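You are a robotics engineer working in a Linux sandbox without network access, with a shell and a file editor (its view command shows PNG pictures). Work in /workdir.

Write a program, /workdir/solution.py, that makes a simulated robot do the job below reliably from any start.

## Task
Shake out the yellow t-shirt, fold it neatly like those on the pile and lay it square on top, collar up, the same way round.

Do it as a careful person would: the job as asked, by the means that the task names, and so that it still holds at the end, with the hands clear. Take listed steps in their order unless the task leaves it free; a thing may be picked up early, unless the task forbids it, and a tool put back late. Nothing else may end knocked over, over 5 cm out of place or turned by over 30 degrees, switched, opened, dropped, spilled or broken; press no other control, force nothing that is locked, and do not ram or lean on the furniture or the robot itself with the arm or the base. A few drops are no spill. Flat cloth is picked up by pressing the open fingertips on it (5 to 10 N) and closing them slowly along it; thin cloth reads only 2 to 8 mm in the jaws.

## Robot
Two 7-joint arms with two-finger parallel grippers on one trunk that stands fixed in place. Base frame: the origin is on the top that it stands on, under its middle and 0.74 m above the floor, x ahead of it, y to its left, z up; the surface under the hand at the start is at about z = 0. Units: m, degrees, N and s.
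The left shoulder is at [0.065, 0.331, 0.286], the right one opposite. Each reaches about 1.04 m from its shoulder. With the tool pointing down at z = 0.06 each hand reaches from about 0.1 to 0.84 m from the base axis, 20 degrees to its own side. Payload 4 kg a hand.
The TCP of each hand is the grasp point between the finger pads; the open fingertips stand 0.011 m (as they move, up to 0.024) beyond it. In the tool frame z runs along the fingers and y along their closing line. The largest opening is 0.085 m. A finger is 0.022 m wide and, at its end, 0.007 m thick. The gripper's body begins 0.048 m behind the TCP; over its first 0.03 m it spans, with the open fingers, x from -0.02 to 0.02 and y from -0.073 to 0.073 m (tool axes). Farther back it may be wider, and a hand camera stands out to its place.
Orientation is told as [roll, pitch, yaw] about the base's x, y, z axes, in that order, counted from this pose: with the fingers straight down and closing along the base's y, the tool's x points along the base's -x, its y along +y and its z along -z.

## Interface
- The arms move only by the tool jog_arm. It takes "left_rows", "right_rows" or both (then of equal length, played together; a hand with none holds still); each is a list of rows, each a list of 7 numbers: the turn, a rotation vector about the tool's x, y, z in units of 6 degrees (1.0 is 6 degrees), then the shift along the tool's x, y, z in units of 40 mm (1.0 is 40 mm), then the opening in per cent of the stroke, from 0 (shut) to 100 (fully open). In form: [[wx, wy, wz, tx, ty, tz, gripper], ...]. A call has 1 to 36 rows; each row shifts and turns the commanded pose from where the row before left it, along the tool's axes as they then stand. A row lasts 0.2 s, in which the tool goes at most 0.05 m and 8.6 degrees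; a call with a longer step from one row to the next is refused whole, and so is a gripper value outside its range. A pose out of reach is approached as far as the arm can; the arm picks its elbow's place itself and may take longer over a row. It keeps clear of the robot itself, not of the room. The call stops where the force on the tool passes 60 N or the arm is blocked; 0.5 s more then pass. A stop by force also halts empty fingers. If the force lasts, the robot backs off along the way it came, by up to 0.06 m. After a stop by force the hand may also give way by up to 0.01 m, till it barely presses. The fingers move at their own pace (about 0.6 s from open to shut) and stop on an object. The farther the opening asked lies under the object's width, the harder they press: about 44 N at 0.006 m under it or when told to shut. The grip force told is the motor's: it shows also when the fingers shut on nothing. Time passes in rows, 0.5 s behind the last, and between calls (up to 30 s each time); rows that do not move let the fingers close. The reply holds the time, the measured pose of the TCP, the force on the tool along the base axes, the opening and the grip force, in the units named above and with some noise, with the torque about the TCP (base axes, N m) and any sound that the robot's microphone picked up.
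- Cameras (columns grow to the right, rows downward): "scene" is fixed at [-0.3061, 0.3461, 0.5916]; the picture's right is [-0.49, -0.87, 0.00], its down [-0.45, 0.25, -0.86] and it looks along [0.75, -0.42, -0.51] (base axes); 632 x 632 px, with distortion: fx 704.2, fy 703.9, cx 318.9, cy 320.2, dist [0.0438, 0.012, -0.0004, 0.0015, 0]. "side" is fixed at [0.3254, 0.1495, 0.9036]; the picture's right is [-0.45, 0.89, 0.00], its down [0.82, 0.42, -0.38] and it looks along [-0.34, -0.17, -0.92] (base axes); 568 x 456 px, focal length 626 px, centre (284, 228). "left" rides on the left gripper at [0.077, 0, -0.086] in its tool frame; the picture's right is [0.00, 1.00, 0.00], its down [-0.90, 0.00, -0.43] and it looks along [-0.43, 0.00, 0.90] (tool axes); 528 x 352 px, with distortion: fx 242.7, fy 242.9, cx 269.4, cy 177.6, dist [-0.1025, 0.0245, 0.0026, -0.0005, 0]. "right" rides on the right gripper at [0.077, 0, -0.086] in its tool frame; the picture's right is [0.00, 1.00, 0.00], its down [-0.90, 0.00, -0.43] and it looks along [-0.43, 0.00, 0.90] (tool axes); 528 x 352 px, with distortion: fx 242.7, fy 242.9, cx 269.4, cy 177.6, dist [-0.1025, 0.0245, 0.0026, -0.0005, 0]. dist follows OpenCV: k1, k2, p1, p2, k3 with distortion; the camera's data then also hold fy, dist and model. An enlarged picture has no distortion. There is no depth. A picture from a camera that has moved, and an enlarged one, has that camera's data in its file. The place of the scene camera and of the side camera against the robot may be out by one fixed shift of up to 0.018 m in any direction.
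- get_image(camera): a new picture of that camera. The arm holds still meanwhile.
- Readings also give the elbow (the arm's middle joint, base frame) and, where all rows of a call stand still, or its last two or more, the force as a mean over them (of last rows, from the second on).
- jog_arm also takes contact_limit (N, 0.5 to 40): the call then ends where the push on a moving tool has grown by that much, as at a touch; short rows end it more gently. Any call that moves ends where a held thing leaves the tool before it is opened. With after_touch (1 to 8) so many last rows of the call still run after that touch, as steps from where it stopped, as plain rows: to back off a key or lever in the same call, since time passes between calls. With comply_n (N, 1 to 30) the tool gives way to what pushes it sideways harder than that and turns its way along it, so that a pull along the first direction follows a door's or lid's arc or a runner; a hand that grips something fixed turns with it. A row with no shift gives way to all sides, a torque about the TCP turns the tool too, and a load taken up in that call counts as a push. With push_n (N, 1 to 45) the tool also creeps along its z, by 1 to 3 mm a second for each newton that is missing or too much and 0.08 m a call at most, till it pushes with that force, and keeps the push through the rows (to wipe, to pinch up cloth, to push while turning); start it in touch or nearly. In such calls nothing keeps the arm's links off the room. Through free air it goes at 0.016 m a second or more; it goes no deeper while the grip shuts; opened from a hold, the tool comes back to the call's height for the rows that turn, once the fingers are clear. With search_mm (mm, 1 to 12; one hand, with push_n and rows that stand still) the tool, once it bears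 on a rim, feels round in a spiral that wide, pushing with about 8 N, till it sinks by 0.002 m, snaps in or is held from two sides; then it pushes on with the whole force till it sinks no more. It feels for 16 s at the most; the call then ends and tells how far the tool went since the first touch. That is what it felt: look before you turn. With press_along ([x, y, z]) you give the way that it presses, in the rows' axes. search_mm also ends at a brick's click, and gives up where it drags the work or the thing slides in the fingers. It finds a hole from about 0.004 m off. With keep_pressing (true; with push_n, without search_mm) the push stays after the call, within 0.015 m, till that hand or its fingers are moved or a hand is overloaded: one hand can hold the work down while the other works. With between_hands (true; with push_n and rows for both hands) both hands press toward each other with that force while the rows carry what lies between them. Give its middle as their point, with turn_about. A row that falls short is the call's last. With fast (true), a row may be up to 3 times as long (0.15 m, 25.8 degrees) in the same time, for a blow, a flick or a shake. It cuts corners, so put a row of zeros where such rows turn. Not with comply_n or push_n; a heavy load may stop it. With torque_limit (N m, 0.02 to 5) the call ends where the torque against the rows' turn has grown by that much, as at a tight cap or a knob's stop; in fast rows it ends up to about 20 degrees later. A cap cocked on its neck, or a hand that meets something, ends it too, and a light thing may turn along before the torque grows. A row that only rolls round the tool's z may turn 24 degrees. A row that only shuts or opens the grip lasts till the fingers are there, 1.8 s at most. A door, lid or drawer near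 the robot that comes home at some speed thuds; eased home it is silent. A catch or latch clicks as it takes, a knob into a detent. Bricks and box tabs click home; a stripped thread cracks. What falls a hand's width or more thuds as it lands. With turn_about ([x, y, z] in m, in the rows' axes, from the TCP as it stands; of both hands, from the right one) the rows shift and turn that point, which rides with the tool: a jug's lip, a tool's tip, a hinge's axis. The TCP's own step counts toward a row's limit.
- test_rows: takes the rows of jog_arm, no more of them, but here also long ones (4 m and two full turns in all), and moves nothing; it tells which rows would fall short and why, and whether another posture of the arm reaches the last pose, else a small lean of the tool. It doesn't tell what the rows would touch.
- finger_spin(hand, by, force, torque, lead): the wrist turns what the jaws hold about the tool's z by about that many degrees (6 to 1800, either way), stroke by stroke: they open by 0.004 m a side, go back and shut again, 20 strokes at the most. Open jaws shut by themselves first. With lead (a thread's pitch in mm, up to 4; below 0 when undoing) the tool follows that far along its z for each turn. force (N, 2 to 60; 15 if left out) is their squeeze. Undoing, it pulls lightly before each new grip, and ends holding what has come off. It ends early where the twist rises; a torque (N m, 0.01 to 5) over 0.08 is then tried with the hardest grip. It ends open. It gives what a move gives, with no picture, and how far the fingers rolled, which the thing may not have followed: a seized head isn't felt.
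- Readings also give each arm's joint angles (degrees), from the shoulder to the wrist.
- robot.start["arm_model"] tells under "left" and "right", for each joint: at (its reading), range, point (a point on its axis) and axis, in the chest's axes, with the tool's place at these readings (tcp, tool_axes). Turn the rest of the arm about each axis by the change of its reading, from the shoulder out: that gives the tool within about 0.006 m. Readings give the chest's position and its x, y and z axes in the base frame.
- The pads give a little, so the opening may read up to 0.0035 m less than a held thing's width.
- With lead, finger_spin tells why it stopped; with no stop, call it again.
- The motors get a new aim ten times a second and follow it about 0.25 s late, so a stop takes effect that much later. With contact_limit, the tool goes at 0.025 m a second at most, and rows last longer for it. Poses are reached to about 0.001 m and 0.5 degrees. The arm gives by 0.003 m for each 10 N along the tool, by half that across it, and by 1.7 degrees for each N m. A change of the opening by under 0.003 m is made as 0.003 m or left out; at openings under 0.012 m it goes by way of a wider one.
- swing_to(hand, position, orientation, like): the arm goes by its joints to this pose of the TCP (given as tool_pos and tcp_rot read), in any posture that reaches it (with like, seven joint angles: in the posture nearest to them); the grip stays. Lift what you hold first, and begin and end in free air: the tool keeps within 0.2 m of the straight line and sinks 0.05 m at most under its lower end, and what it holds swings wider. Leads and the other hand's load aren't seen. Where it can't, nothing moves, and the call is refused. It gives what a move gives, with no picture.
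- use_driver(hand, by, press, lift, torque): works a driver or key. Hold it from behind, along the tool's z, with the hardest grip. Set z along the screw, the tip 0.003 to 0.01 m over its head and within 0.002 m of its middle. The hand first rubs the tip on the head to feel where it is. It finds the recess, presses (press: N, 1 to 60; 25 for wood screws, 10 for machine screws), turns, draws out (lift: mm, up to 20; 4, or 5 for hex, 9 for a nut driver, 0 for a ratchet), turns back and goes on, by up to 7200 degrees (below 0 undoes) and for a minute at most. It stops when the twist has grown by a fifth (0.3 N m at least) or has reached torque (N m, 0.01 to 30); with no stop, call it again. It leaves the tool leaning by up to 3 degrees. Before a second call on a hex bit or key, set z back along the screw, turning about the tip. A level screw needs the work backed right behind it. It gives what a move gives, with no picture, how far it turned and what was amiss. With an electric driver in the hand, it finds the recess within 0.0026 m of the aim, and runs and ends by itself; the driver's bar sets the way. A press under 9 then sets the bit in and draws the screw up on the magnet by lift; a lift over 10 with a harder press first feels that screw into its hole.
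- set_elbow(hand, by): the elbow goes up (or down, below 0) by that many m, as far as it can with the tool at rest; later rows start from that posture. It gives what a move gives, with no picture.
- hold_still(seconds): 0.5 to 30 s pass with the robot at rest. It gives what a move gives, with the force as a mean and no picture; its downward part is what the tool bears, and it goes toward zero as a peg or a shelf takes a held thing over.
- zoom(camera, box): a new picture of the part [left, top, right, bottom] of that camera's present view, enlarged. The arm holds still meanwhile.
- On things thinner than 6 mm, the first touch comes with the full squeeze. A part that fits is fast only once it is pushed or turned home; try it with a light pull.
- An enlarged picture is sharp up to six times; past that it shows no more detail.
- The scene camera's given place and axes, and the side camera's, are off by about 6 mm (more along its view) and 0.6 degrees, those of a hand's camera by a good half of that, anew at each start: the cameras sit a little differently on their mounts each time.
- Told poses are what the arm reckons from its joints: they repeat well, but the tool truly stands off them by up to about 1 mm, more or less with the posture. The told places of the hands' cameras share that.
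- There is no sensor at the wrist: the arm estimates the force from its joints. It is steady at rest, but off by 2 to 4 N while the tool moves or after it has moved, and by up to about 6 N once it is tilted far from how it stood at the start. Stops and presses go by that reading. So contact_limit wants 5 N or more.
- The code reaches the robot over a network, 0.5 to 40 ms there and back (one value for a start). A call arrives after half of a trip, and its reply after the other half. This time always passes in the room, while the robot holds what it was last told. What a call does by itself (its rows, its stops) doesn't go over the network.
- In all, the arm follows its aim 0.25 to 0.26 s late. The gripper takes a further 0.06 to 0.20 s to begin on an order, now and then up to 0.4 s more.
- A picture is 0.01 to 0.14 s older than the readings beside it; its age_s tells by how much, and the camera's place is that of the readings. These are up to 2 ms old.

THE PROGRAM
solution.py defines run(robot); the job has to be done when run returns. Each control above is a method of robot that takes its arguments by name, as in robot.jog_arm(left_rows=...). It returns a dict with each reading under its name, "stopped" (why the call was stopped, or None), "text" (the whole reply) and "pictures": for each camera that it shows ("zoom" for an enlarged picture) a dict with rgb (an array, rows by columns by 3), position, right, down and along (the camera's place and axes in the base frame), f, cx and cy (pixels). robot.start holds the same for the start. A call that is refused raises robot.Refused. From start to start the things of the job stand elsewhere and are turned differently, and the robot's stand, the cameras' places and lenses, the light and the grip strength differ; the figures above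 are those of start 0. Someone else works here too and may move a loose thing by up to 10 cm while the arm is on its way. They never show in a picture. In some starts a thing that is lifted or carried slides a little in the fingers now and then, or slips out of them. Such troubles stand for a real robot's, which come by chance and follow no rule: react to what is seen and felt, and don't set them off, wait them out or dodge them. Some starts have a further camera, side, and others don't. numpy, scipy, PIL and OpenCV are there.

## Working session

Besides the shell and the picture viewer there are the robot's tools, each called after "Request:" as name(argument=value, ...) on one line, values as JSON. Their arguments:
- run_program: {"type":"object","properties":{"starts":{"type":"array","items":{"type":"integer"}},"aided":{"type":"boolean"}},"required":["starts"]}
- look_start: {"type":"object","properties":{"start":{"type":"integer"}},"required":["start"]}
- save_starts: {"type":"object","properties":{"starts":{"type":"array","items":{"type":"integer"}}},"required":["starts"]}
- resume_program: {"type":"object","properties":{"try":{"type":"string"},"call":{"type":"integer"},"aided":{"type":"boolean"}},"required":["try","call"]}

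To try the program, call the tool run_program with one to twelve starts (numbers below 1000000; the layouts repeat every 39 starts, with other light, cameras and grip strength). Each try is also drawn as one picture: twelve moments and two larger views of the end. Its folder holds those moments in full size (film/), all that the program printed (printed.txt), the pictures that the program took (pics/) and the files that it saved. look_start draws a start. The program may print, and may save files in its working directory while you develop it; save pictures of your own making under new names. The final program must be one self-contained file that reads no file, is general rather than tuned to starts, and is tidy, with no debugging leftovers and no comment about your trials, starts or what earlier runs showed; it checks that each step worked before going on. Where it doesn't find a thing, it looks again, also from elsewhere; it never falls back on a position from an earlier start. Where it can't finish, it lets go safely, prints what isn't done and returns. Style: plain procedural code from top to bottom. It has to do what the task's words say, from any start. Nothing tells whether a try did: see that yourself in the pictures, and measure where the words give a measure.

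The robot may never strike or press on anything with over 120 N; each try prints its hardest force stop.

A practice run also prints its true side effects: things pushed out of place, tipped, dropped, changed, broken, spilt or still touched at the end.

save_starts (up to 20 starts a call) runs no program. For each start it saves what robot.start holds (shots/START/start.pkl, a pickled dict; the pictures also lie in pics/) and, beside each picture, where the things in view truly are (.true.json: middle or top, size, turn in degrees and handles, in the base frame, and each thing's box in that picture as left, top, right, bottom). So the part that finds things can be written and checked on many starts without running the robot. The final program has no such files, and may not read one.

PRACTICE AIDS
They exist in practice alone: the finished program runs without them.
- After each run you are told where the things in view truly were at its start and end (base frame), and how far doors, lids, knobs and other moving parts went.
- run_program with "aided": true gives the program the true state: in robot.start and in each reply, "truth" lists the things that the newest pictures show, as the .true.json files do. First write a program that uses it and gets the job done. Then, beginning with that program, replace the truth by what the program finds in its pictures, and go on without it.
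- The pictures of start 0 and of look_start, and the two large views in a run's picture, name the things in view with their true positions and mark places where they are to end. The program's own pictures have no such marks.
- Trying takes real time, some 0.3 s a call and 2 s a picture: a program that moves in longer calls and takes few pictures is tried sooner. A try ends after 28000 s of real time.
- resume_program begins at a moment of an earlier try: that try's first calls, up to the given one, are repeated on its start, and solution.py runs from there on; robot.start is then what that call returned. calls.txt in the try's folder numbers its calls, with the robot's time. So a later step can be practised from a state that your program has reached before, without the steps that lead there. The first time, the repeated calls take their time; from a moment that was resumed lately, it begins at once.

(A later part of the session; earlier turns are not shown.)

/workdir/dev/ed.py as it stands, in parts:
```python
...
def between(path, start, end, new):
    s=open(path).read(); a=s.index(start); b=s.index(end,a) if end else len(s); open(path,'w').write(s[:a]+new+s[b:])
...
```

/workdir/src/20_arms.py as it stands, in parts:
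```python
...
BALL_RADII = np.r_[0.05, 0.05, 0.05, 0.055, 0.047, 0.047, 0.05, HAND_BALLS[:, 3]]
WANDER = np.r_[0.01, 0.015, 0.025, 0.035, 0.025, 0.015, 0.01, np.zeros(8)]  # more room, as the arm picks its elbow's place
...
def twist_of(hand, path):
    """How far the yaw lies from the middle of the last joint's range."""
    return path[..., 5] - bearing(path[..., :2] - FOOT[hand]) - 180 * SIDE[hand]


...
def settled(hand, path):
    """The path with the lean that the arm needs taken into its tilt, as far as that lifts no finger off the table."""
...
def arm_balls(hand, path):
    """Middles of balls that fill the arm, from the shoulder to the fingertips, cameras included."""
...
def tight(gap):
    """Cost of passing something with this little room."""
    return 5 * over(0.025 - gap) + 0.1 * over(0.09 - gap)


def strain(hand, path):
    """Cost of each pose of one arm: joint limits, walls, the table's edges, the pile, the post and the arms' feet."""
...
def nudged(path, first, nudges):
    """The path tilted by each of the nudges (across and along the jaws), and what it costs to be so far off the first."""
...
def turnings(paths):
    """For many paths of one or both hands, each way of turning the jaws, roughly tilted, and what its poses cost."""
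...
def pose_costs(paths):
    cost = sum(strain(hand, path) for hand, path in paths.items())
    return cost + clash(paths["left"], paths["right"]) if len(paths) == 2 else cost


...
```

```bash
cd /workdir; cat dev/t5.py; echo ------; cat dev/t6.py; echo ------; cat dev/mock.py; echo -----; cat dev/load.py; echo ----; cat dev/views.py; ls runs | tail -60 | tr '\n' ' '; nproc
```

```text
exec(open('/workdir/dev/t3.py').read().split("if __name__")[0])
LAY.update({22:(0.297,-0.42,0),8:(0.297,-0.32,0),24:(0.347,-0.42,0),9:(-0.16,-0.5,-45),23:(0.97,0.047,90),30:(0.87,0.047,90)})
SHAPE=np.array([[0,.17],[.27,.17],[.28,.22],[.365,.265],[.43,.16],[.475,.05],[.475,-.05],[.43,-.16],[.365,-.265],[.28,-.22],[.27,-.17],[0,-.17]])
state['holds']=[]; ims=[]; state['dice']=np.random.default_rng(0); ROOM_LIMIT=9
for s,P in LAY.items():
    if len(sys.argv)>1 and str(s) not in sys.argv[1:]: continue
    true_room(P); state['pile']['size']=np.array([0.232,0.208]); t=time.time(); frames,cost=flat_places(); t1=time.time()-t
    im,px=canvas(); way=frames[:,2]%360//30
    print(s,P,'%.0f s'%t1,'by way',[round(float(cost[way==w].min()),1) if (way==w).any() else None for w in range(12)])
    first=frames[cost.argmin()]; other=np.abs(wrapped(frames[:,2]-first[2]))>100
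    for f,col in ((first,(255,255,0)),(frames[np.argmin(cost+99*~other)],(0,255,255))):
        grips=[(placed(f,[[BITE,sd]])[0],f[2]) for sd in (0.15,-0.15)]
        out=[pose_costs(easiest([laying(f[None],*grips[::o],o,0.3,LENGTH-BITE,EDGE_SLOPE) for o in (1,-1)])[1]).max()]
        half=0.1
        for (a,b),lay in [(side_fold([[0.022, sd * HALF_WIDTH], SLEEVE_END * [1, sd]], sd),0.014) for sd in (1,-1)]+[(hem_fold(0,-half,half),0.022)]:
            out.append(pose_costs(easiest(share_out(folding(f[None],a,b,lay)))[1]).max())
        g=np.r_[placed(f,[[0.225+PARCEL_BITE,0]])[0],f[2]]
        pc=pose_costs(easiest(sum(map(share_out,carrying(g[None],0.24)),[]))[1])
        print('   ',f,'cramped %.3f'%cramped(placed(f,SHAPE)).max(),'lay/folds',np.round(out,2),'carry',pc.round(2))
        cv2.polylines(im,[px(placed(f,SHAPE))],True,col,1)
    im=upright(im); cv2.putText(im,str(s),(5,25),0,0.8,(255,255,255),2); ims.append(cv2.resize(im,(320,320),interpolation=cv2.INTER_AREA))
while len(ims)%6: ims.append(ims[0]*0)
cv2.imwrite('v/t5_%s.png'%sys.argv[1],np.vstack([np.hstack(ims[i:i+6]) for i in range(0,len(ims),6)])[:,:,::-1])
------
# which relaxations open up the tight layouts
import sys
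src=open('/workdir/dev/t3.py').read().split("if __name__")[0]; exec(src)
state['holds']=[]; state['dice']=np.random.default_rng(0); ROOM_LIMIT=9
def jobs_of(frames,sleeve,bite):
    half=0.104
    folds=[side_fold([[0.022, side * HALF_WIDTH], [0.35, side * sleeve]], side, bite) for side in (1, -1)]
    jobs = [folding(frames, *fold, 0.014, np.array([0.0, 1.0])) for fold in folds + [hem_fold(0.0, -half, half, bite)]]
    jobs.append([poses(placed(frames, [[-SWEEP, side], [LENGTH + DRAG, side]]), np.array([0.012, LENGTH + 0.02]), frames[:, 2:]) for side in (0.15, -0.15)])
    carries = carrying(joined(placed(frames, [[HEM_GOAL / 2 + PARCEL_BITE, 0]])[:, 0], frames[:, 2]), SHOULDERS / 2)
    jobs.append([path[:, :1] for path in carries[0]])
    footprint = np.vstack([lattice(np.linspace(-0.01, LENGTH - 0.03, 10), np.linspace(-HALF_WIDTH, HALF_WIDTH, 12)), lattice([0.28], [-0.2, 0.2]), lattice([0.365], [-0.22, 0.22]), lattice([LENGTH], [-0.05, 0.05])])
    return np.transpose([4 * cramped(placed(frames, footprint)).max(-1), *map(job_cost, jobs)]),footprint
for s in map(int,sys.argv[1:]):
    true_room(LAY[s]); state['pile']['size']=np.array([0.232,0.208])
    for sleeve,bite in ((0.21,0.015),):
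        frames=free_frames(jobs_of(np.zeros((1,3)),sleeve,bite)[1],1200,2500)[0]
        for nudge in (0.02,0.012,0.007,0.004):
            frames=best_each_way(frames,burden(jobs_of(frames,sleeve,bite)[0]),4)
            frames=np.vstack([frames] + [frames + state["dice"].normal(0, nudge, frames.shape) * [1, 1, 300] for _ in range(8)])
        frames=best_each_way(frames,burden(jobs_of(frames,sleeve,bite)[0]),1); c=jobs_of(frames,sleeve,bite)[0]
        for n in burden(c).argsort()[:4]: print(s,sleeve,frames[n],'room L R hem lay pick',c[n].round(2))
------
# kinematic mock with a crude renderer and scripted cloth: catches crashes and reach errors without the simulator
import sys,os,pickle,json,time,numpy as np,cv2
sys.path.insert(0,'/workdir/dev'); import kin
from scipy.spatial.transform import Rotation as Rot
PILES={3:(-0.16,-0.23,-45),9:(-0.16,-0.5,-45),27:(-0.28,-0.04,-90),23:(0.97,0.047,90),30:(0.87,0.047,90),28:(0.613,-0.335,45)}
SHAPE=np.array([[0,.17],[.27,.17],[.28,.22],[.365,.265],[.43,.16],[.468,.05],[.468,-.05],[.43,-.16],[.365,-.265],[.28,-.22],[.27,-.17],[0,-.17]])
class Robot:
    class Refused(Exception): pass
    def __init__(s,st,g):
        s.G=g; s.start=pickle.load(open(f'/workdir/shots/{st}/start.pkl','rb')); s.M=s.start['arm_model']; s.t=0; s.awake=0
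        T={t['name']:t for c in ('left','right','scene') for t in json.load(open(f'/workdir/shots/{st}/pics/000_{c}.true.json'))['things']}
        r=T.get('folded red t-shirt'); s.P=np.array(PILES.get(st) or (*r['centre'][:2],r['yaw']+90),float)
        c=np.array(T['yellow t-shirt']['centre'][:2]); s.poly=c+0.1*g['unit'](np.arange(0,360,30)); s.own=np.tile(c,(4,1)); s.neck=c; s.z=0.02
        s.q={h:np.array(s.start[h+'_joint angles']) for h in s.M}; s.g={h:0.085 for h in s.M}
        s.c={h:kin.fk(s.M[h],s.q[h])[:2] for h in s.M}; s.rays={}; s.cam={h:s.start['pictures'][h] for h in s.M}
        s.start=dict(s.rep(),arm_model=s.M,pictures={h:s.render(h) for h in s.M})
    def render(s,h):
        G=s.G; p=dict(s.cam[h]); c,R=s.c[h]; a=np.arctan2(.43,.9); C=np.array([[0,1,0],[-np.cos(a),0,-np.sin(a)],[-np.sin(a),0,np.cos(a)]])@R.T
        p.update(position=c+R@[0.077,0,-0.086],right=C[0],down=C[1],along=C[2])
        if h not in s.rays:
            uv=np.float32(np.indices((352,528))[::-1].reshape(2,-1).T); K=np.array([[p['f'],0,p['cx']],[0,p['fy'],p['cy']],[0,0,1]])
            s.rays[h]=np.c_[cv2.undistortPoints(uv[:,None],K,np.array(p['dist']))[:,0],np.ones(len(uv))]
        d=s.rays[h]@C; d[:,2]=np.minimum(d[:,2],-1e-3)
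        hit=lambda z:p['position'][:2]+d[:,:2]*((z-p['position'][2])/d[:,2])[:,None]
        L=G['local'](s.P,hit(0)); im=np.tile(np.uint8([110,65,35]),(len(d),1)); im[L[:,0]>0.4]=(150,130,105)
        im[(L[:,0]<0.386)&(L[:,0]>-0.44)&(L[:,1]<0.99)&(L[:,1]>-0.31)]=(80,100,125)
        L=G['local'](s.P,hit(0.055)); m=(np.abs(L[:,0])<0.114)&(np.abs(L[:,1])<0.102); im[m]=(150,60,50); im[m&(np.abs(np.hypot(L[:,0]-0.105,L[:,1])-0.055)<0.003)]=(135,54,45)
        M=cv2.fillPoly(np.zeros((1300,1300),np.uint8),[np.int32((s.poly+1.3)/0.002)],1); k=np.clip((hit(s.z)+1.3)/0.002,0,1299).astype(int); im[M[k[:,1],k[:,0]]>0]=(190,135,35)
        p['rgb']=im.reshape(352,528,3); return p
    def truth(s): return [dict(name='yellow t-shirt',own_corners=np.c_[s.own,np.zeros(4)].round(3).tolist(),neck=[*s.neck.round(3),0],lies_open=0,top_z=0)]
    def rep(s):
        r={'t':round(s.t,1),'text':'','stopped':None,'chest position':[0,0,0.2858],'truth':s.truth()}
        for h in s.M:
            p,R,pts,_=kin.fk(s.M[h],s.q[h]); r[h+'_tool_pos']=p.tolist(); r[h+'_tcp_rot']=Rot.from_matrix(R@kin.R0).as_euler('xyz',degrees=True).tolist()
            r[h+'_joint angles']=s.q[h].tolist(); r[h+'_grip_width']=max(s.g[h],0.006); r[h+'_elbow']=pts[3].tolist(); r[h+'_wrist_force']=0; r[h+'_grip_force']=0
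        return r
    def jog_arm(s,left_rows=None,right_rows=None,fast=False,**kw):
        R_={h:r for h,r in (('left',left_rows),('right',right_rows)) if r is not None}; n=len(next(iter(R_.values()))); assert 1<=n<=36 and all(len(r)==n for r in R_.values()); stop=None; said=set()
        if 'contact_limit' in kw: n=1; stop='touch'; R_={h:[[*((0.3 if len(R_)==2 else 1)*np.array(r[0][:6])),r[0][6]]] for h,r in R_.items()}
        for i in range(n):
            for h,rows in R_.items():
                p,R=s.c[h]; w=np.array(rows[i]); k=3 if fast else 1
                assert np.linalg.norm(w[:3])*6<=8.6*k and np.linalg.norm(w[3:6])*0.04<=0.05*k and 0<=w[6]<=100,w
                p=p+R@w[3:6]*0.04; R=R@Rot.from_rotvec(w[:3]*6,degrees=True).as_matrix(); q=s.q[h].copy(); q[[2,4]]*=0.85
                s.q[h],e=kin.ik(s.M[h],q,p,R); s.g[h]=w[6]*0.00085; s.c[h]=(p,R)
                if e>0.004 and h not in said: print('MOCK short',s.t,h,p.round(2),s.q[h].round()); said.add(h)
            G=s.G; A={}
            for h in s.M:
                p,R,pts,_=kin.fk(s.M[h],s.q[h]); A[h]=np.vstack([np.linspace(pts[1],pts[3],5),np.linspace(pts[3],pts[5],4),np.linspace(pts[5],p-0.08*R[:,2],4),p+R@[0.07,0,-0.086],p+R@[0.06,0,-0.17]])
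                wall=0.40-G['local'](s.P,A[h][3:,:2])[:,0].max()-0.045; post=G['gap_to_line'](A[h],np.array([-0.035,0,0.1]),np.array([-0.15,0,0.85])).min()-0.07
                if min(wall,post)<0.015 and 'w' not in said: print('MOCK wall/post',s.t,h,round(wall,3),round(post,3),p.round(2)); said.add('w')
            gap=np.linalg.norm(A['left'][:,None]-A['right'],axis=-1).min()-0.095
            if gap<0.005 and 'a' not in said: print('MOCK arms',s.t,round(gap,3),s.c['left'][0].round(2),s.c['right'][0].round(2),np.unravel_index(np.linalg.norm(A['left'][:,None]-A['right'],axis=-1).argmin(),(15,15)),s.q['left'].round(),s.q['right'].round()); said.add('a')
        if 'push_n' in kw:
            for h in R_:
                p,R=s.c[h]; p=p-[0,0,0.009]; s.c[h]=(p,R); s.q[h]=kin.ik(s.M[h],s.q[h],p,R)[0]
        s.t+=0.5+0.2*n
        if min(s.g.values())==0: s.awake+=0.5+0.2*n
        return dict(s.rep(),stopped=stop)
    def swing_to(s,hand,position,orientation,like):
        R=Rot.from_euler('xyz',orientation,degrees=True).as_matrix()@kin.R0
        s.q[hand],e=kin.ik(s.M[hand],like,np.array(position),R); s.c[hand]=(np.array(position),R); s.t+=5
        if e>0.004 or np.abs(s.q[hand]-like).max()>15: 0 and print('MOCK swing',hand,position,e,s.q[hand].round(),np.round(like))
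        return s.rep()
    def get_image(s,camera): return {'pictures':{camera:s.render(camera if camera in s.M else 'left')},'truth':s.truth()}
    def zoom(s,camera,box): p=s.render(camera); return {'pictures':{'zoom':p}}
    def hold_still(s,seconds): return s.rep()
    def set_elbow(s,hand,by): print('MOCK elbow',s.t,hand); return s.rep()
def script(g,R):
    placed,st=g['placed'],g['state']; rel=g['release']; S={'n':0,'hem':None,'front':False}
    def release(hands,onward,*a,**k):
        import inspect; names=[f.function for f in inspect.stack()]; P=np.array([g['where'](h)[:2] for h in hands]); fr=np.r_[P.mean(0),g['bearing'](-np.array(onward))]; R.z=0.004
        if 'lay_in_line' in names:
            R.poly=placed(fr,[[-.02,0],[.2,.06],[.48,0],[.2,-.06]]); S['hem']=None
        elif 'lay_by_tips' in names:
            R.poly=placed(fr,[[-.01,.25],[.06,.17],[.32,.17],[.32,-.17],[.06,-.17],[-.01,-.25]]); S['hem']=(placed(fr,[[.32,-.17],[.32,.17]]),np.r_[placed(fr,[[.32,0]])[0],fr[2]+180])
        elif 'lay_by_hem' in names:
            S['f']=fr=np.r_[placed(fr,[[-0.03,0]])[0],fr[2]]; R.poly=placed(fr,np.clip(SHAPE,[-1,-.21],[1,.21])); S['hem']=(placed(fr,[[0,.17],[0,-.17]]),fr); S['n']=0
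        elif 'fold_over' in names:
            L=g['local'](S['f'],R.poly); S['n']+=1; mid=g['local'](S['f'],P.mean(0)+np.array(onward)*-9)
            if S['n']<3: L[:,1]=np.minimum(L[:,1],.103) if mid[1]>0 else np.maximum(L[:,1],-.103)
            else: L[:,0]=np.maximum(L[:,0],.23)
            R.poly=placed(S['f'],L)
        else:
            R.poly=placed(fr,[[-.04,.1],[.19,.1],[.19,-.1],[-.04,-.1]]); R.z=0.075; S['front']=True; print('placed',len(hands),'hands',g['local'](R.P,R.poly).round(3).tolist())
        rel(hands,onward,*a,**k)
    ss=g['stroke_sleeve']
    def stroke(*a): ss(*a); R.poly=placed(S['f'],SHAPE)
    g['stroke_sleeve']=stroke
    g['release']=release; g['find_hem']=lambda v,h:S['hem']; g['chest_print']=lambda v:placed(R.P,[[-0.06,0]])[0] if S['front'] else None
if __name__=='__main__':
  src=open('/workdir/solution.py').read()
  for st in map(int,sys.argv[1:]):
    os.makedirs(f'/tmp/mock_start{st}',exist_ok=True); os.chdir(f'/tmp/mock_start{st}'); t=time.time(); print('== start',st)
    g={}; exec(compile(src,'/workdir/solution.py','exec'),g); R=Robot(st,g); script(g,R); g['run'](R); print('sim time',round(R.t),'holding',round(R.awake),'real',round(time.time()-t))
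-----
import glob,pickle,time,json,sys
sys.path.insert(0,'/workdir/dev'); import kin
for _f in sorted(glob.glob('/workdir/src/*.py')): exec(compile(open(_f).read(),_f,'exec'))
np.set_printoptions(precision=3,suppress=True,linewidth=200)
def survey_pics(s):
    d=pickle.load(open(f'/workdir/shots/{s}/start.pkl','rb')); state.update(model=d['arm_model'],reply=dict(d),opening={'left':100,'right':100})
    pics=[with_open_view(d['pictures'][h],h) for h in HANDS]
    shots=pickle.load(open(f'/workdir/runs/007_start{s}/shots.pkl','rb'))
    for i,(h,r) in enumerate(shots):
        sg=1 if d[h+'_joint angles'][6]>0 else -1; j7=(120*sg,0,-120*sg)[i%3]
        q2,q4,q6,_=posture(0.277,0.426,0.)
        state['reply'][h+'_joint angles']=[40.6,q2,0,q4,0,q6,j7]
        pics.append(with_open_view(r['pictures'][h],h))
    return pics
def upright(im): return np.ascontiguousarray(im.transpose(1,0,2)[::-1,::-1])
----
# contact sheet of top views: python3 dev/views.py out run_dir [run_dir...]
import sys, glob, pickle
exec(open("dev/load.py").read())
def load_view(f):
    d = pickle.load(open(f, "rb"))
    for p in d["pictures"]: p["open"] = np.float32(p["open"])
    return d
def tile(d, half=0.36, px=300, label=""):
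    places = grid([*d["middle"], -90], half, 2 * half / px)[::-1]   # x up, y left
    places = np.ascontiguousarray(places)
    img, _ = top_view(d["pictures"], places, d["height"])
    t = d["truth"].get("yellow t-shirt")
    def pix(p):
        q = local(np.r_[d["middle"], -90], np.array(p[:2]))
        return int((q[0] + half) / (2 * half) * px), int((half - q[1]) / (2 * half) * px)
    img = np.ascontiguousarray(img)
    if t:
        for c, col in zip(t["own_corners"], [(255, 0, 0), (0, 0, 255), (0, 255, 255), (255, 0, 255)]):
            cv2.circle(img, pix(c), 4, col, 1)
        cv2.circle(img, pix(t["neck"]), 4, (255, 255, 255), 1)
    cv2.putText(img, label, (2, 12), 0, 0.42, (255, 255, 255), 1)
    return img
def make_view(d):
    state.update({k: v for k, v in d["room"].items()}); state["pile"] = d["pile"]
    places = grid([*d["middle"], 0], 0.45, CELL)
    colours, _, outline, mask = shirt_patch(d["pictures"], places, d["height"], 7)
    return {"pictures": d["pictures"], "places": places, "colours": colours, "mask": mask, "height": d["height"],
            "outline": places[outline[:, 1], outline[:, 0]], "depth": depth_inside(mask, CELL), "area": mask.sum() * CELL ** 2}
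if __name__ == "__main__":
    rows = []
    cols = int(sys.argv[2]); px = int(sys.argv[3])
    tiles = []
    for r in sys.argv[4:]:
        fs = sorted(glob.glob(r + "/view*.pkl")) if not r.endswith(".pkl") else [r]
        for f in fs:
            d = load_view(f)
            tiles.append(tile(d, px=px, label="%s v%s %s #%d" % (f.split("start")[-1].split("/")[0], f[-6:-4], d["tag"], d["call"])))
        if not r.endswith(".pkl"):
            while len(tiles) % cols: tiles.append(np.zeros_like(tiles[0]))
    while len(tiles) % cols: tiles.append(np.zeros_like(tiles[0]))
    sheet = np.vstack([np.hstack(tiles[i:i + cols]) for i in range(0, len(tiles), cols)])
    cv2.imwrite(sys.argv[1], sheet[..., ::-1])
011_start11 011_start13 011_start16 011_start17 011_start2 011_start22 011_start24 011_start4 011_start5 011_start7 011_start8 012_start0 012_start12 012_start17 012_start19 012_start22 012_start23 012_start27 012_start3 012_start30 012_start4 012_start8 012_start9 013_start10 013_start11 013_start16 013_start17 013_start2 013_start22 013_start24 013_start30 013_start4 013_start5 013_start7 013_start8 014_start11 014_start24 014_start25 014_start26 014_start29 014_start4 015_start41 015_start43 015_start44 015_start46 015_start47 015_start50 015_start52 015_start55 015_start56 015_start61 015_start63 015_start69 016_start4 017_start4 018_start4 019_start4 020_start4 021_start4 022_start4 2
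```

```bash
cd /workdir; diff <(cat old/src_015/20_arms.py) src/20_arms.py | head -300; ls old; ls /tmp/*.pkl
```

```text
13c13
<     return over(span - 0.724) + over(0.26 - span) + 0.004 * over(bend - 108)
---
>     return over(span - 0.724) + over(0.252 - span) + 0.004 * over(bend - 108)
25,27c25,27
< def lean_table():
<     """The least outward lean of the tool for each centimetre of reach and height."""
<     leans = np.arange(-50.0, 90.0)
---
> def lean_range():
>     """The least and the most outward lean of the tool for each centimetre of reach and height."""
>     leans = np.arange(-60.0, 90.0)
29c29
<     return leans[np.argmin(cost + 1e-4 * np.abs(leans), -1)]
---
>     return leans[np.argmin(cost + 1e-7 * leans, -1)], leans[np.argmin(cost - 1e-7 * leans, -1)]
32c32
< LEAN_TABLE = lean_table()
---
> LEAN_RANGE = lean_range()
41c41
<     """The tool's whole lean toward x and y."""
---
>     """The tool's lean toward x and y: as near to the tilt wanted as the arm's joints allow."""
44,45c44,46
<     lean = map_coordinates(LEAN_TABLE, cells, order=1, mode="nearest").reshape(path.shape[:-1])
<     return lean[..., None] * direction(out) + path[..., 3:5]
---
>     least, most = (map_coordinates(table, cells, order=1, mode="nearest").reshape(path.shape[:-1]) for table in LEAN_RANGE)
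>     wanted = np.sum(path[..., 3:5] * direction(out), -1)
>     return path[..., 3:5] + (np.clip(wanted, least, most) - wanted)[..., None] * direction(out)
59,61c60,66
< def levelled(hand, path):
<     """The path with the arm's own lean taken out of the slope between the fingertips."""
<     return path - np.insert(np.zeros(path.shape[:-1] + (5,)), [3, 3], along_jaws(path, lean_of(hand, path) - path[..., 3:5]), -1)
---
> def settled(hand, path):
>     """The path with the lean that the arm needs taken into its tilt, as far as that lifts no finger off the table."""
>     path = np.array(path)
>     for _ in range(4):
>         forced = lean_of(hand, path) - path[..., 3:5]
>         path[..., 3:5] += forced - along_jaws(path, forced)
>     return path
111c116,118
<     cost += 0.0005 * length(lean_of(hand, path)) * (path[..., 2] < 0.01)
---
>     lean = lean_of(hand, path)
>     cost += 0.0005 * length(lean) * (path[..., 2] < 0.01) + ASKEW * length(along_jaws(path, lean - path[..., 3:5]))
>     cost += 0.01 * over(length(along_jaws(path, lean)) - 11)
128a136,144
> def nudged(path, first, nudges):
>     """The path tilted by each of the nudges (across and along the jaws), and what it costs to be so far off the first."""
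>     tried = np.array([path] * len(nudges))
>     for pose, (across, along) in zip(tried, nudges):
>         pose[..., 3:5] += across * unit(path[..., 5]) + along * unit(path[..., 5] + 90)
>     added = (tried - first)[..., 3:5]
>     return tried, 3e-4 * length(added) + ASKEW * length(along_jaws(tried, added))
> 
> 
130c146
<     """For many paths of one or both hands, each way of turning the jaws, and what its poses cost if well tilted."""
---
>     """For many paths of one or both hands, each way of turning the jaws, roughly tilted, and what its poses cost."""
134,137c150,153
<         way = levelled(hand, path) - halves * [0, 0, 0, 0, 0, 180, 0]
<         tilted = np.array([way] * 3)
<         tilted[..., 3:5] += np.multiply.outer([0, -9, 9], unit(way[..., 5]))
<         choices[hand].append((way, tilted, strain(hand, tilted) + np.reshape([0, 0.003, 0.003], (3, 1, 1))))
---
>         way = settled(hand, path) - halves * [0, 0, 0, 0, 0, 180, 0]
>         tried, cost = nudged(way, way, np.array([[0, 0], [-12, 0], [12, 0], [0, -9], [0, 9]]))
>         cost += strain(hand, tried)
>         choices[hand].append((way, np.take_along_axis(tried, cost.argmin(0)[None, ..., None], 0)[0], cost.min(0)))
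140,141c156
<         cost = costs[0] if len(paths) == 1 else (costs[0][:, None] + costs[1] + clash(tilted[0][:, None], tilted[1])).min(0)
<         yield dict(zip(paths, ways)), cost.min(0)
---
>         yield dict(zip(paths, ways)), sum(costs) + (clash(*tilted) if len(paths) == 2 else 0)
151c166
<     first, paths, nudges = paths, dict(paths), lattice([0, -3, 3], [0, -3, 3])[:, None]
---
>     first, paths = paths, dict(paths)
153,157c168,171
<         tried, tilts = np.array([paths[hand]] * 9), np.pad(paths[hand][:, 3:5], ((1, 1), (0, 0)), "edge")
<         tried[..., 3:5] += nudges - along_jaws(paths[hand], nudges)
<         change = length(tried[..., 3:5] - tilts[2:]) ** 2 + length(tried[..., 3:5] - tilts[:-2]) ** 2
<         cost = pose_costs({**paths, hand: tried}) + 3e-4 * length(tried - first[hand]) + 1e-5 * change
<         paths[hand] = tried[cost.argmin(0), np.arange(tried.shape[1])]
---
>         tried, cost = nudged(paths[hand], first[hand], lattice([0, -3, 3], [0, -3, 3]))
>         tilts = np.pad(paths[hand][:, 3:5], ((1, 1), (0, 0)), "edge")
>         cost += 1e-5 * (length(tried[..., 3:5] - tilts[2:]) ** 2 + length(tried[..., 3:5] - tilts[:-2]) ** 2)
>         paths[hand] = tried[(cost + pose_costs({**paths, hand: tried})).argmin(0), np.arange(tried.shape[1])]
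172a187,191
> def burden(cost):
>     """One figure for the costs along the last axis, in which the worst counts most."""
>     return cost.sum(-1) + 4 * cost.max(-1) + 20 * over(cost.max(-1) - 0.04)
> 
> 
175,178c194
<     def whole(cost):
<         return cost.sum(-1) + 4 * cost.max(-1)
< 
<     plans = []
---
>     plans, checked = [], []
180,184c196,206
<         totals, extras = np.broadcast_arrays(whole(cost) + extra, extra)
<         number = totals.argmin()
<         plans.append((totals[number], extras[number], number, {hand: path[number] for hand, path in paths.items()}))
<     plans = [(more, number, eased(paths)) for _, more, number, paths in sorted(plans, key=lambda plan: plan[0])[:4]]
<     return min(plans, key=lambda plan: plan[0] + whole(pose_costs(plan[2])))[1:]
---
>         totals, extras = np.broadcast_arrays(burden(cost) + extra, extra)
>         plans += [(totals[number], extras[number], number, {hand: path[number] for hand, path in paths.items()})
>                   for number in totals.argsort()[:2]]
>     for _, more, number, paths in sorted(plans, key=lambda plan: plan[0])[:6]:
>         paths = eased(paths)
>         cost = pose_costs({hand: resampled(path, np.arange(2 * len(path) - 1) / 2) for hand, path in paths.items()})
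>         if cost.max() < ROOM_LIMIT:
>             checked.append((more + burden(cost), number, paths))
>     if not checked:
>         raise NoRoom("the arms have no room for the next step")
>     return min(checked, key=lambda plan: plan[0])[1:]
211c233
<     pose[3:6] = *(lean - lean_of(hand, pose)), bearing(-upright[:2, 0])
---
>     pose[3:6] = *lean, bearing(-upright[:2, 0])
60_handle.py
70_fold.py
src_013
src_015
/tmp/h1.pkl
```

```bash
cd /workdir; cat dev/t3.py | head -30; cat dev/ed.py; python3 - <<'E'
exec(open('/workdir/dev/ed.py').read())
between(A,'def turnings(paths):','def pose_costs(paths):','''def turnings(paths):
    """For many paths of one or both hands, each way of turning the jaws, and what its poses cost if well tilted."""
    choices = {hand: [] for hand in paths}
    for (hand, path), more in product(paths.items(), (0, 1)):
        halves = np.floor(twist_of(hand, path).mean(-1) / 180)[:, None, None] + more
        way = settled(hand, path) - halves * [0, 0, 0, 0, 0, 180, 0]
        tried, cost = nudged(way, way, np.array([[0, 0], [-12, 0], [12, 0], [0, -9], [0, 9]]))
        choices[hand].append((way, np.float32(arm_balls(hand, tried)), cost + strain(hand, tried)))
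    for choice in product(*choices.values()):
        ways, balls, costs = zip(*choice)
        cost = costs[0] if len(paths) == 1 else costs[0] + np.min([more + nearness(balls[0], other) for other, more in zip(balls[1], costs[1])], 0)
        yield dict(zip(paths, ways)), cost.min(0)


''')
between(A,'def clash(left, right):','def nudged(','''def nearness(left, right):
    """Cost of the balls of one arm coming near those of the other."""
    radii = np.float32(BALL_RADII + WANDER)
    gaps = np.sqrt(sum((left[..., None, axis] - right[..., None, :, axis]) ** 2 for axis in range(3)))
    return tight((gaps - (radii[:, None] + radii)).min((-1, -2)))


def clash(left, right):
    return nearness(arm_balls("left", left), arm_balls("right", right))


''')
E
sed -n '/^def nearness/,/^def pose_costs/p' src/20_arms.py; (time python3 dev/t5.py 7 17 0 > /tmp/a.txt) 2>&1 | grep real & (time python3 dev/t5.py 4 30 18 > /tmp/b.txt) 2>&1 | grep real; wait; cat /tmp/a.txt /tmp/b.txt
```

```text
# planner on true layouts
exec(open('/workdir/dev/load.py').read())
LAY={0:(0.472,-0.264,45),2:(0.297,-0.37,0),4:(0.347,-0.27,0),19:(0.297,-0.27,0),5:(0.613,-0.405,45),7:(0.542,-0.335,45),12:(0.436,-0.158,45),16:(0.613,-0.335,45),17:(0.542,-0.405,45),18:(0.72,0.047,90),3:(-0.16,-0.23,-45),27:(-0.28,-0.04,-90)}
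def true_room(P):
    P=np.array(P,float); L=local(P,ROOM)
    state['edge']=np.minimum.reduce([0.386-L[...,0],L[...,0]+0.44,0.99-L[...,1],L[...,1]+0.31]); state['wall']=0.386-L[...,0]
    state["free"] = np.min([state["edge"]] + [length(ROOM - foot) - 0.05 for foot in FOOT.values()]+ [gap_to_line(ROOM, np.array([0.0, 0.0]), np.array([-0.1, 0.0])) - 0.05], 0)
    state['pile']=dict(frame=P,size=np.array([0.228,0.205]),height=0.054)
SHAPE=np.array([[0,.17],[.25,.17],[.24,.21],[.32,.26],[.39,.16],[.43,.06],[.43,-.06],[.39,-.16],[.32,-.26],[.24,-.21],[.25,-.17],[0,-.17]])
def canvas():
    pts=grid([0.3,0,0],0.65,0.003); im=np.zeros(pts.shape[:2]+(3,),np.uint8); im[read_map('free',pts)>0]=(90,110,140); im[beyond_box(state['pile']['frame'],state['pile']['size'],pts)<0]=(200,60,60)
    return im,lambda p:np.int32((p-pts[0,0])/0.003)
if __name__=='__main__':
  ims=[]
  for s,P in LAY.items():
    true_room(P); t=time.time(); frames,cost=flat_places(); t1=time.time()-t
    im,px=canvas(); out=[]
    for side,col in ((1,(255,255,0)),(-1,(0,255,0))):
        ac=across_of(unit(frames[:,2]+90*side))
        w=laying(frames,[(np.array([0.35,0.15]),0.),(np.array([0.35,-0.15]),0.)],ac,0.3,0.41)
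        w={h:p[:,3:] for h,p in w.items()}
        c,n,paths=easiest([w],cost); out.append((round(c,3),round(cost[n],3),frames[n]))
        cv2.polylines(im,[px(placed(frames[n],SHAPE))],True,col,1)
    print(s,len(frames),'best fold cost',cost[0].round(3),frames[0],out,round(t1,1),round(time.time()-t,1))
    im=upright(im); cv2.putText(im,str(s),(5,25),0,0.8,(255,255,255),2); ims.append(im)
  cv2.imwrite('v/a.png',np.vstack([np.hstack(ims[i:i+4]) for i in (0,4,8)])[:,:,::-1])
def sub(path, old, new, count=1):
    s=open(path).read(); assert s.count(old)>=1, (path, old[:60]); open(path,'w').write(s.replace(old,new,count))
def between(path, start, end, new):
    s=open(path).read(); a=s.index(start); b=s.index(end,a) if end else len(s); open(path,'w').write(s[:a]+new+s[b:])
H,A,SE,R,S,HA,F=['/workdir/src/'+n+'.py' for n in ('10_head','20_arms','30_see','40_room','50_shirt','60_handle','70_fold')]
def nearness(left, right):
    """Cost of the balls of one arm coming near those of the other."""
    radii = np.float32(BALL_RADII + WANDER)
    gaps = np.sqrt(sum((left[..., None, axis] - right[..., None, :, axis]) ** 2 for axis in range(3)))
    return tight((gaps - (radii[:, None] + radii)).min((-1, -2)))


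def clash(left, right):
    return nearness(arm_balls("left", left), arm_balls("right", right))


def nudged(path, first, nudges):
    """The path tilted by each of the nudges (across and along the jaws), and what it costs to be so far off the first."""
    tried = np.array([path] * len(nudges))
    for pose, (across, along) in zip(tried, nudges):
        pose[..., 3:5] += across * unit(path[..., 5]) + along * unit(path[..., 5] + 90)
    added = (tried - first)[..., 3:5]
    return tried, 3e-4 * length(added) + ASKEW * length(along_jaws(tried, added))


def turnings(paths):
    """For many paths of one or both hands, each way of turning the jaws, and what its poses cost if well tilted."""
    choices = {hand: [] for hand in paths}
    for (hand, path), more in product(paths.items(), (0, 1)):
        halves = np.floor(twist_of(hand, path).mean(-1) / 180)[:, None, None] + more
        way = settled(hand, path) - halves * [0, 0, 0, 0, 0, 180, 0]
        tried, cost = nudged(way, way, np.array([[0, 0], [-12, 0], [12, 0], [0, -9], [0, 9]]))
        choices[hand].append((way, np.float32(arm_balls(hand, tried)), cost + strain(hand, tried)))
    for choice in product(*choices.values()):
        ways, balls, costs = zip(*choice)
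        cost = costs[0] if len(paths) == 1 else costs[0] + np.min([more + nearness(balls[0], other) for other, more in zip(balls[1], costs[1])], 0)
        yield dict(zip(paths, ways)), cost.min(0)


def pose_costs(paths):
real	1m37.954s
real	1m38.669s
0 (0.472, -0.264, 45) 28 s by way [24.5, 7.2, 7.2, 6.7, 6.2, 18.8, 11.0, 11.0, 11.6, 3.6, 3.8, 14.9]
    [  0.14    0.234 -61.538] cramped 0.012 lay/folds [0.1  0.01 0.07 0.04] carry [0.02 0.01 0.   0.   0.   0.   0.   0.   0.   0.   0.   0.   0.  ]
    [  0.352  -0.057 128.472] cramped 0.040 lay/folds [0.02 0.14 0.22 0.02] carry [0.04 0.01 0.02 0.01 0.01 0.01 0.01 0.01 0.01 0.01 0.01 0.01 0.01]
7 (0.542, -0.335, 45) 29 s by way [19.4, 8.4, 7.1, 9.2, 3.7, 10.6, 4.8, 4.9, 8.3, 4.0, 6.6, 18.1]
    [  0.496  -0.112 140.195] cramped 0.000 lay/folds [0.01 0.07 0.12 0.01] carry [0.03 0.01 0.01 0.01 0.01 0.01 0.01 0.01 0.01 0.01 0.01 0.01 0.01]
    [  0.235   0.211 -67.676] cramped 0.000 lay/folds [0.02 0.02 0.05 0.02] carry [0.02 0.   0.   0.   0.   0.   0.   0.   0.   0.   0.   0.   0.  ]
17 (0.542, -0.405, 45) 28 s by way [21.4, 7.9, 6.6, 3.9, 3.0, 9.7, 5.4, 5.1, 4.5, 4.3, 11.0, 11.5]
    [  0.452  -0.263 124.775] cramped 0.000 lay/folds [0.01 0.02 0.12 0.01] carry [0.03 0.01 0.01 0.01 0.01 0.01 0.01 0.01 0.01 0.01 0.01 0.02 0.04]
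    [  0.27    0.138 -89.247] cramped 0.000 lay/folds [0.04 0.05 0.06 0.02] carry [0.02 0.   0.01 0.   0.   0.   0.   0.   0.   0.   0.   0.   0.  ]
4 (0.347, -0.27, 0) 27 s by way [11.4, 7.6, 4.2, 1.3, 0.6, 0.5, 1.2, 0.5, 0.5, 0.9, 13.8, 13.1]
    [  0.442   0.339 -98.366] cramped 0.000 lay/folds [0.02 0.01 0.03 0.03] carry [0.02 0.   0.   0.   0.   0.   0.   0.   0.   0.   0.   0.   0.  ]
    [  0.552   0.047 150.243] cramped 0.000 lay/folds [0.01 0.02 0.03 0.01] carry [0.03 0.01 0.01 0.01 0.01 0.01 0.01 0.01 0.01 0.01 0.01 0.01 0.01]
18 (0.72, 0.047, 90) 28 s by way [1.1, 9.7, 8.9, 8.4, 8.6, 9.8, 9.3, 3.7, 0.5, 0.6, 1.5, 0.8]
    [   0.438    0.271 -100.024] cramped 0.015 lay/folds [0.09 0.01 0.03 0.02] carry [0.02 0.   0.   0.   0.   0.   0.01 0.01 0.   0.   0.   0.01 0.02]
    [0.122 0.017 9.045] cramped 0.008 lay/folds [0.15 0.02 0.01 0.03] carry [0.02 0.01 0.01 0.01 0.01 0.01 0.01 0.01 0.01 0.01 0.01 0.01 0.01]
30 (0.87, 0.047, 90) 28 s by way [5.5, 5.5, 8.6, 8.6, 7.6, 6.3, 5.6, 5.5, 3.9, 3.9, 5.5, 5.5]
    [  0.459   0.23  -98.926] cramped 0.000 lay/folds [0.02 0.01 0.01 0.01] carry [0.02 0.   0.   0.   0.   0.01 0.01 0.01 0.01 0.02 0.03 0.03 0.04]
    [ 0.232 -0.024  1.705] cramped 0.000 lay/folds [0.01 0.01 0.01 0.01] carry [0.02 0.01 0.   0.   0.01 0.01 0.01 0.01 0.01 0.02 0.01 0.01 0.06]
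```

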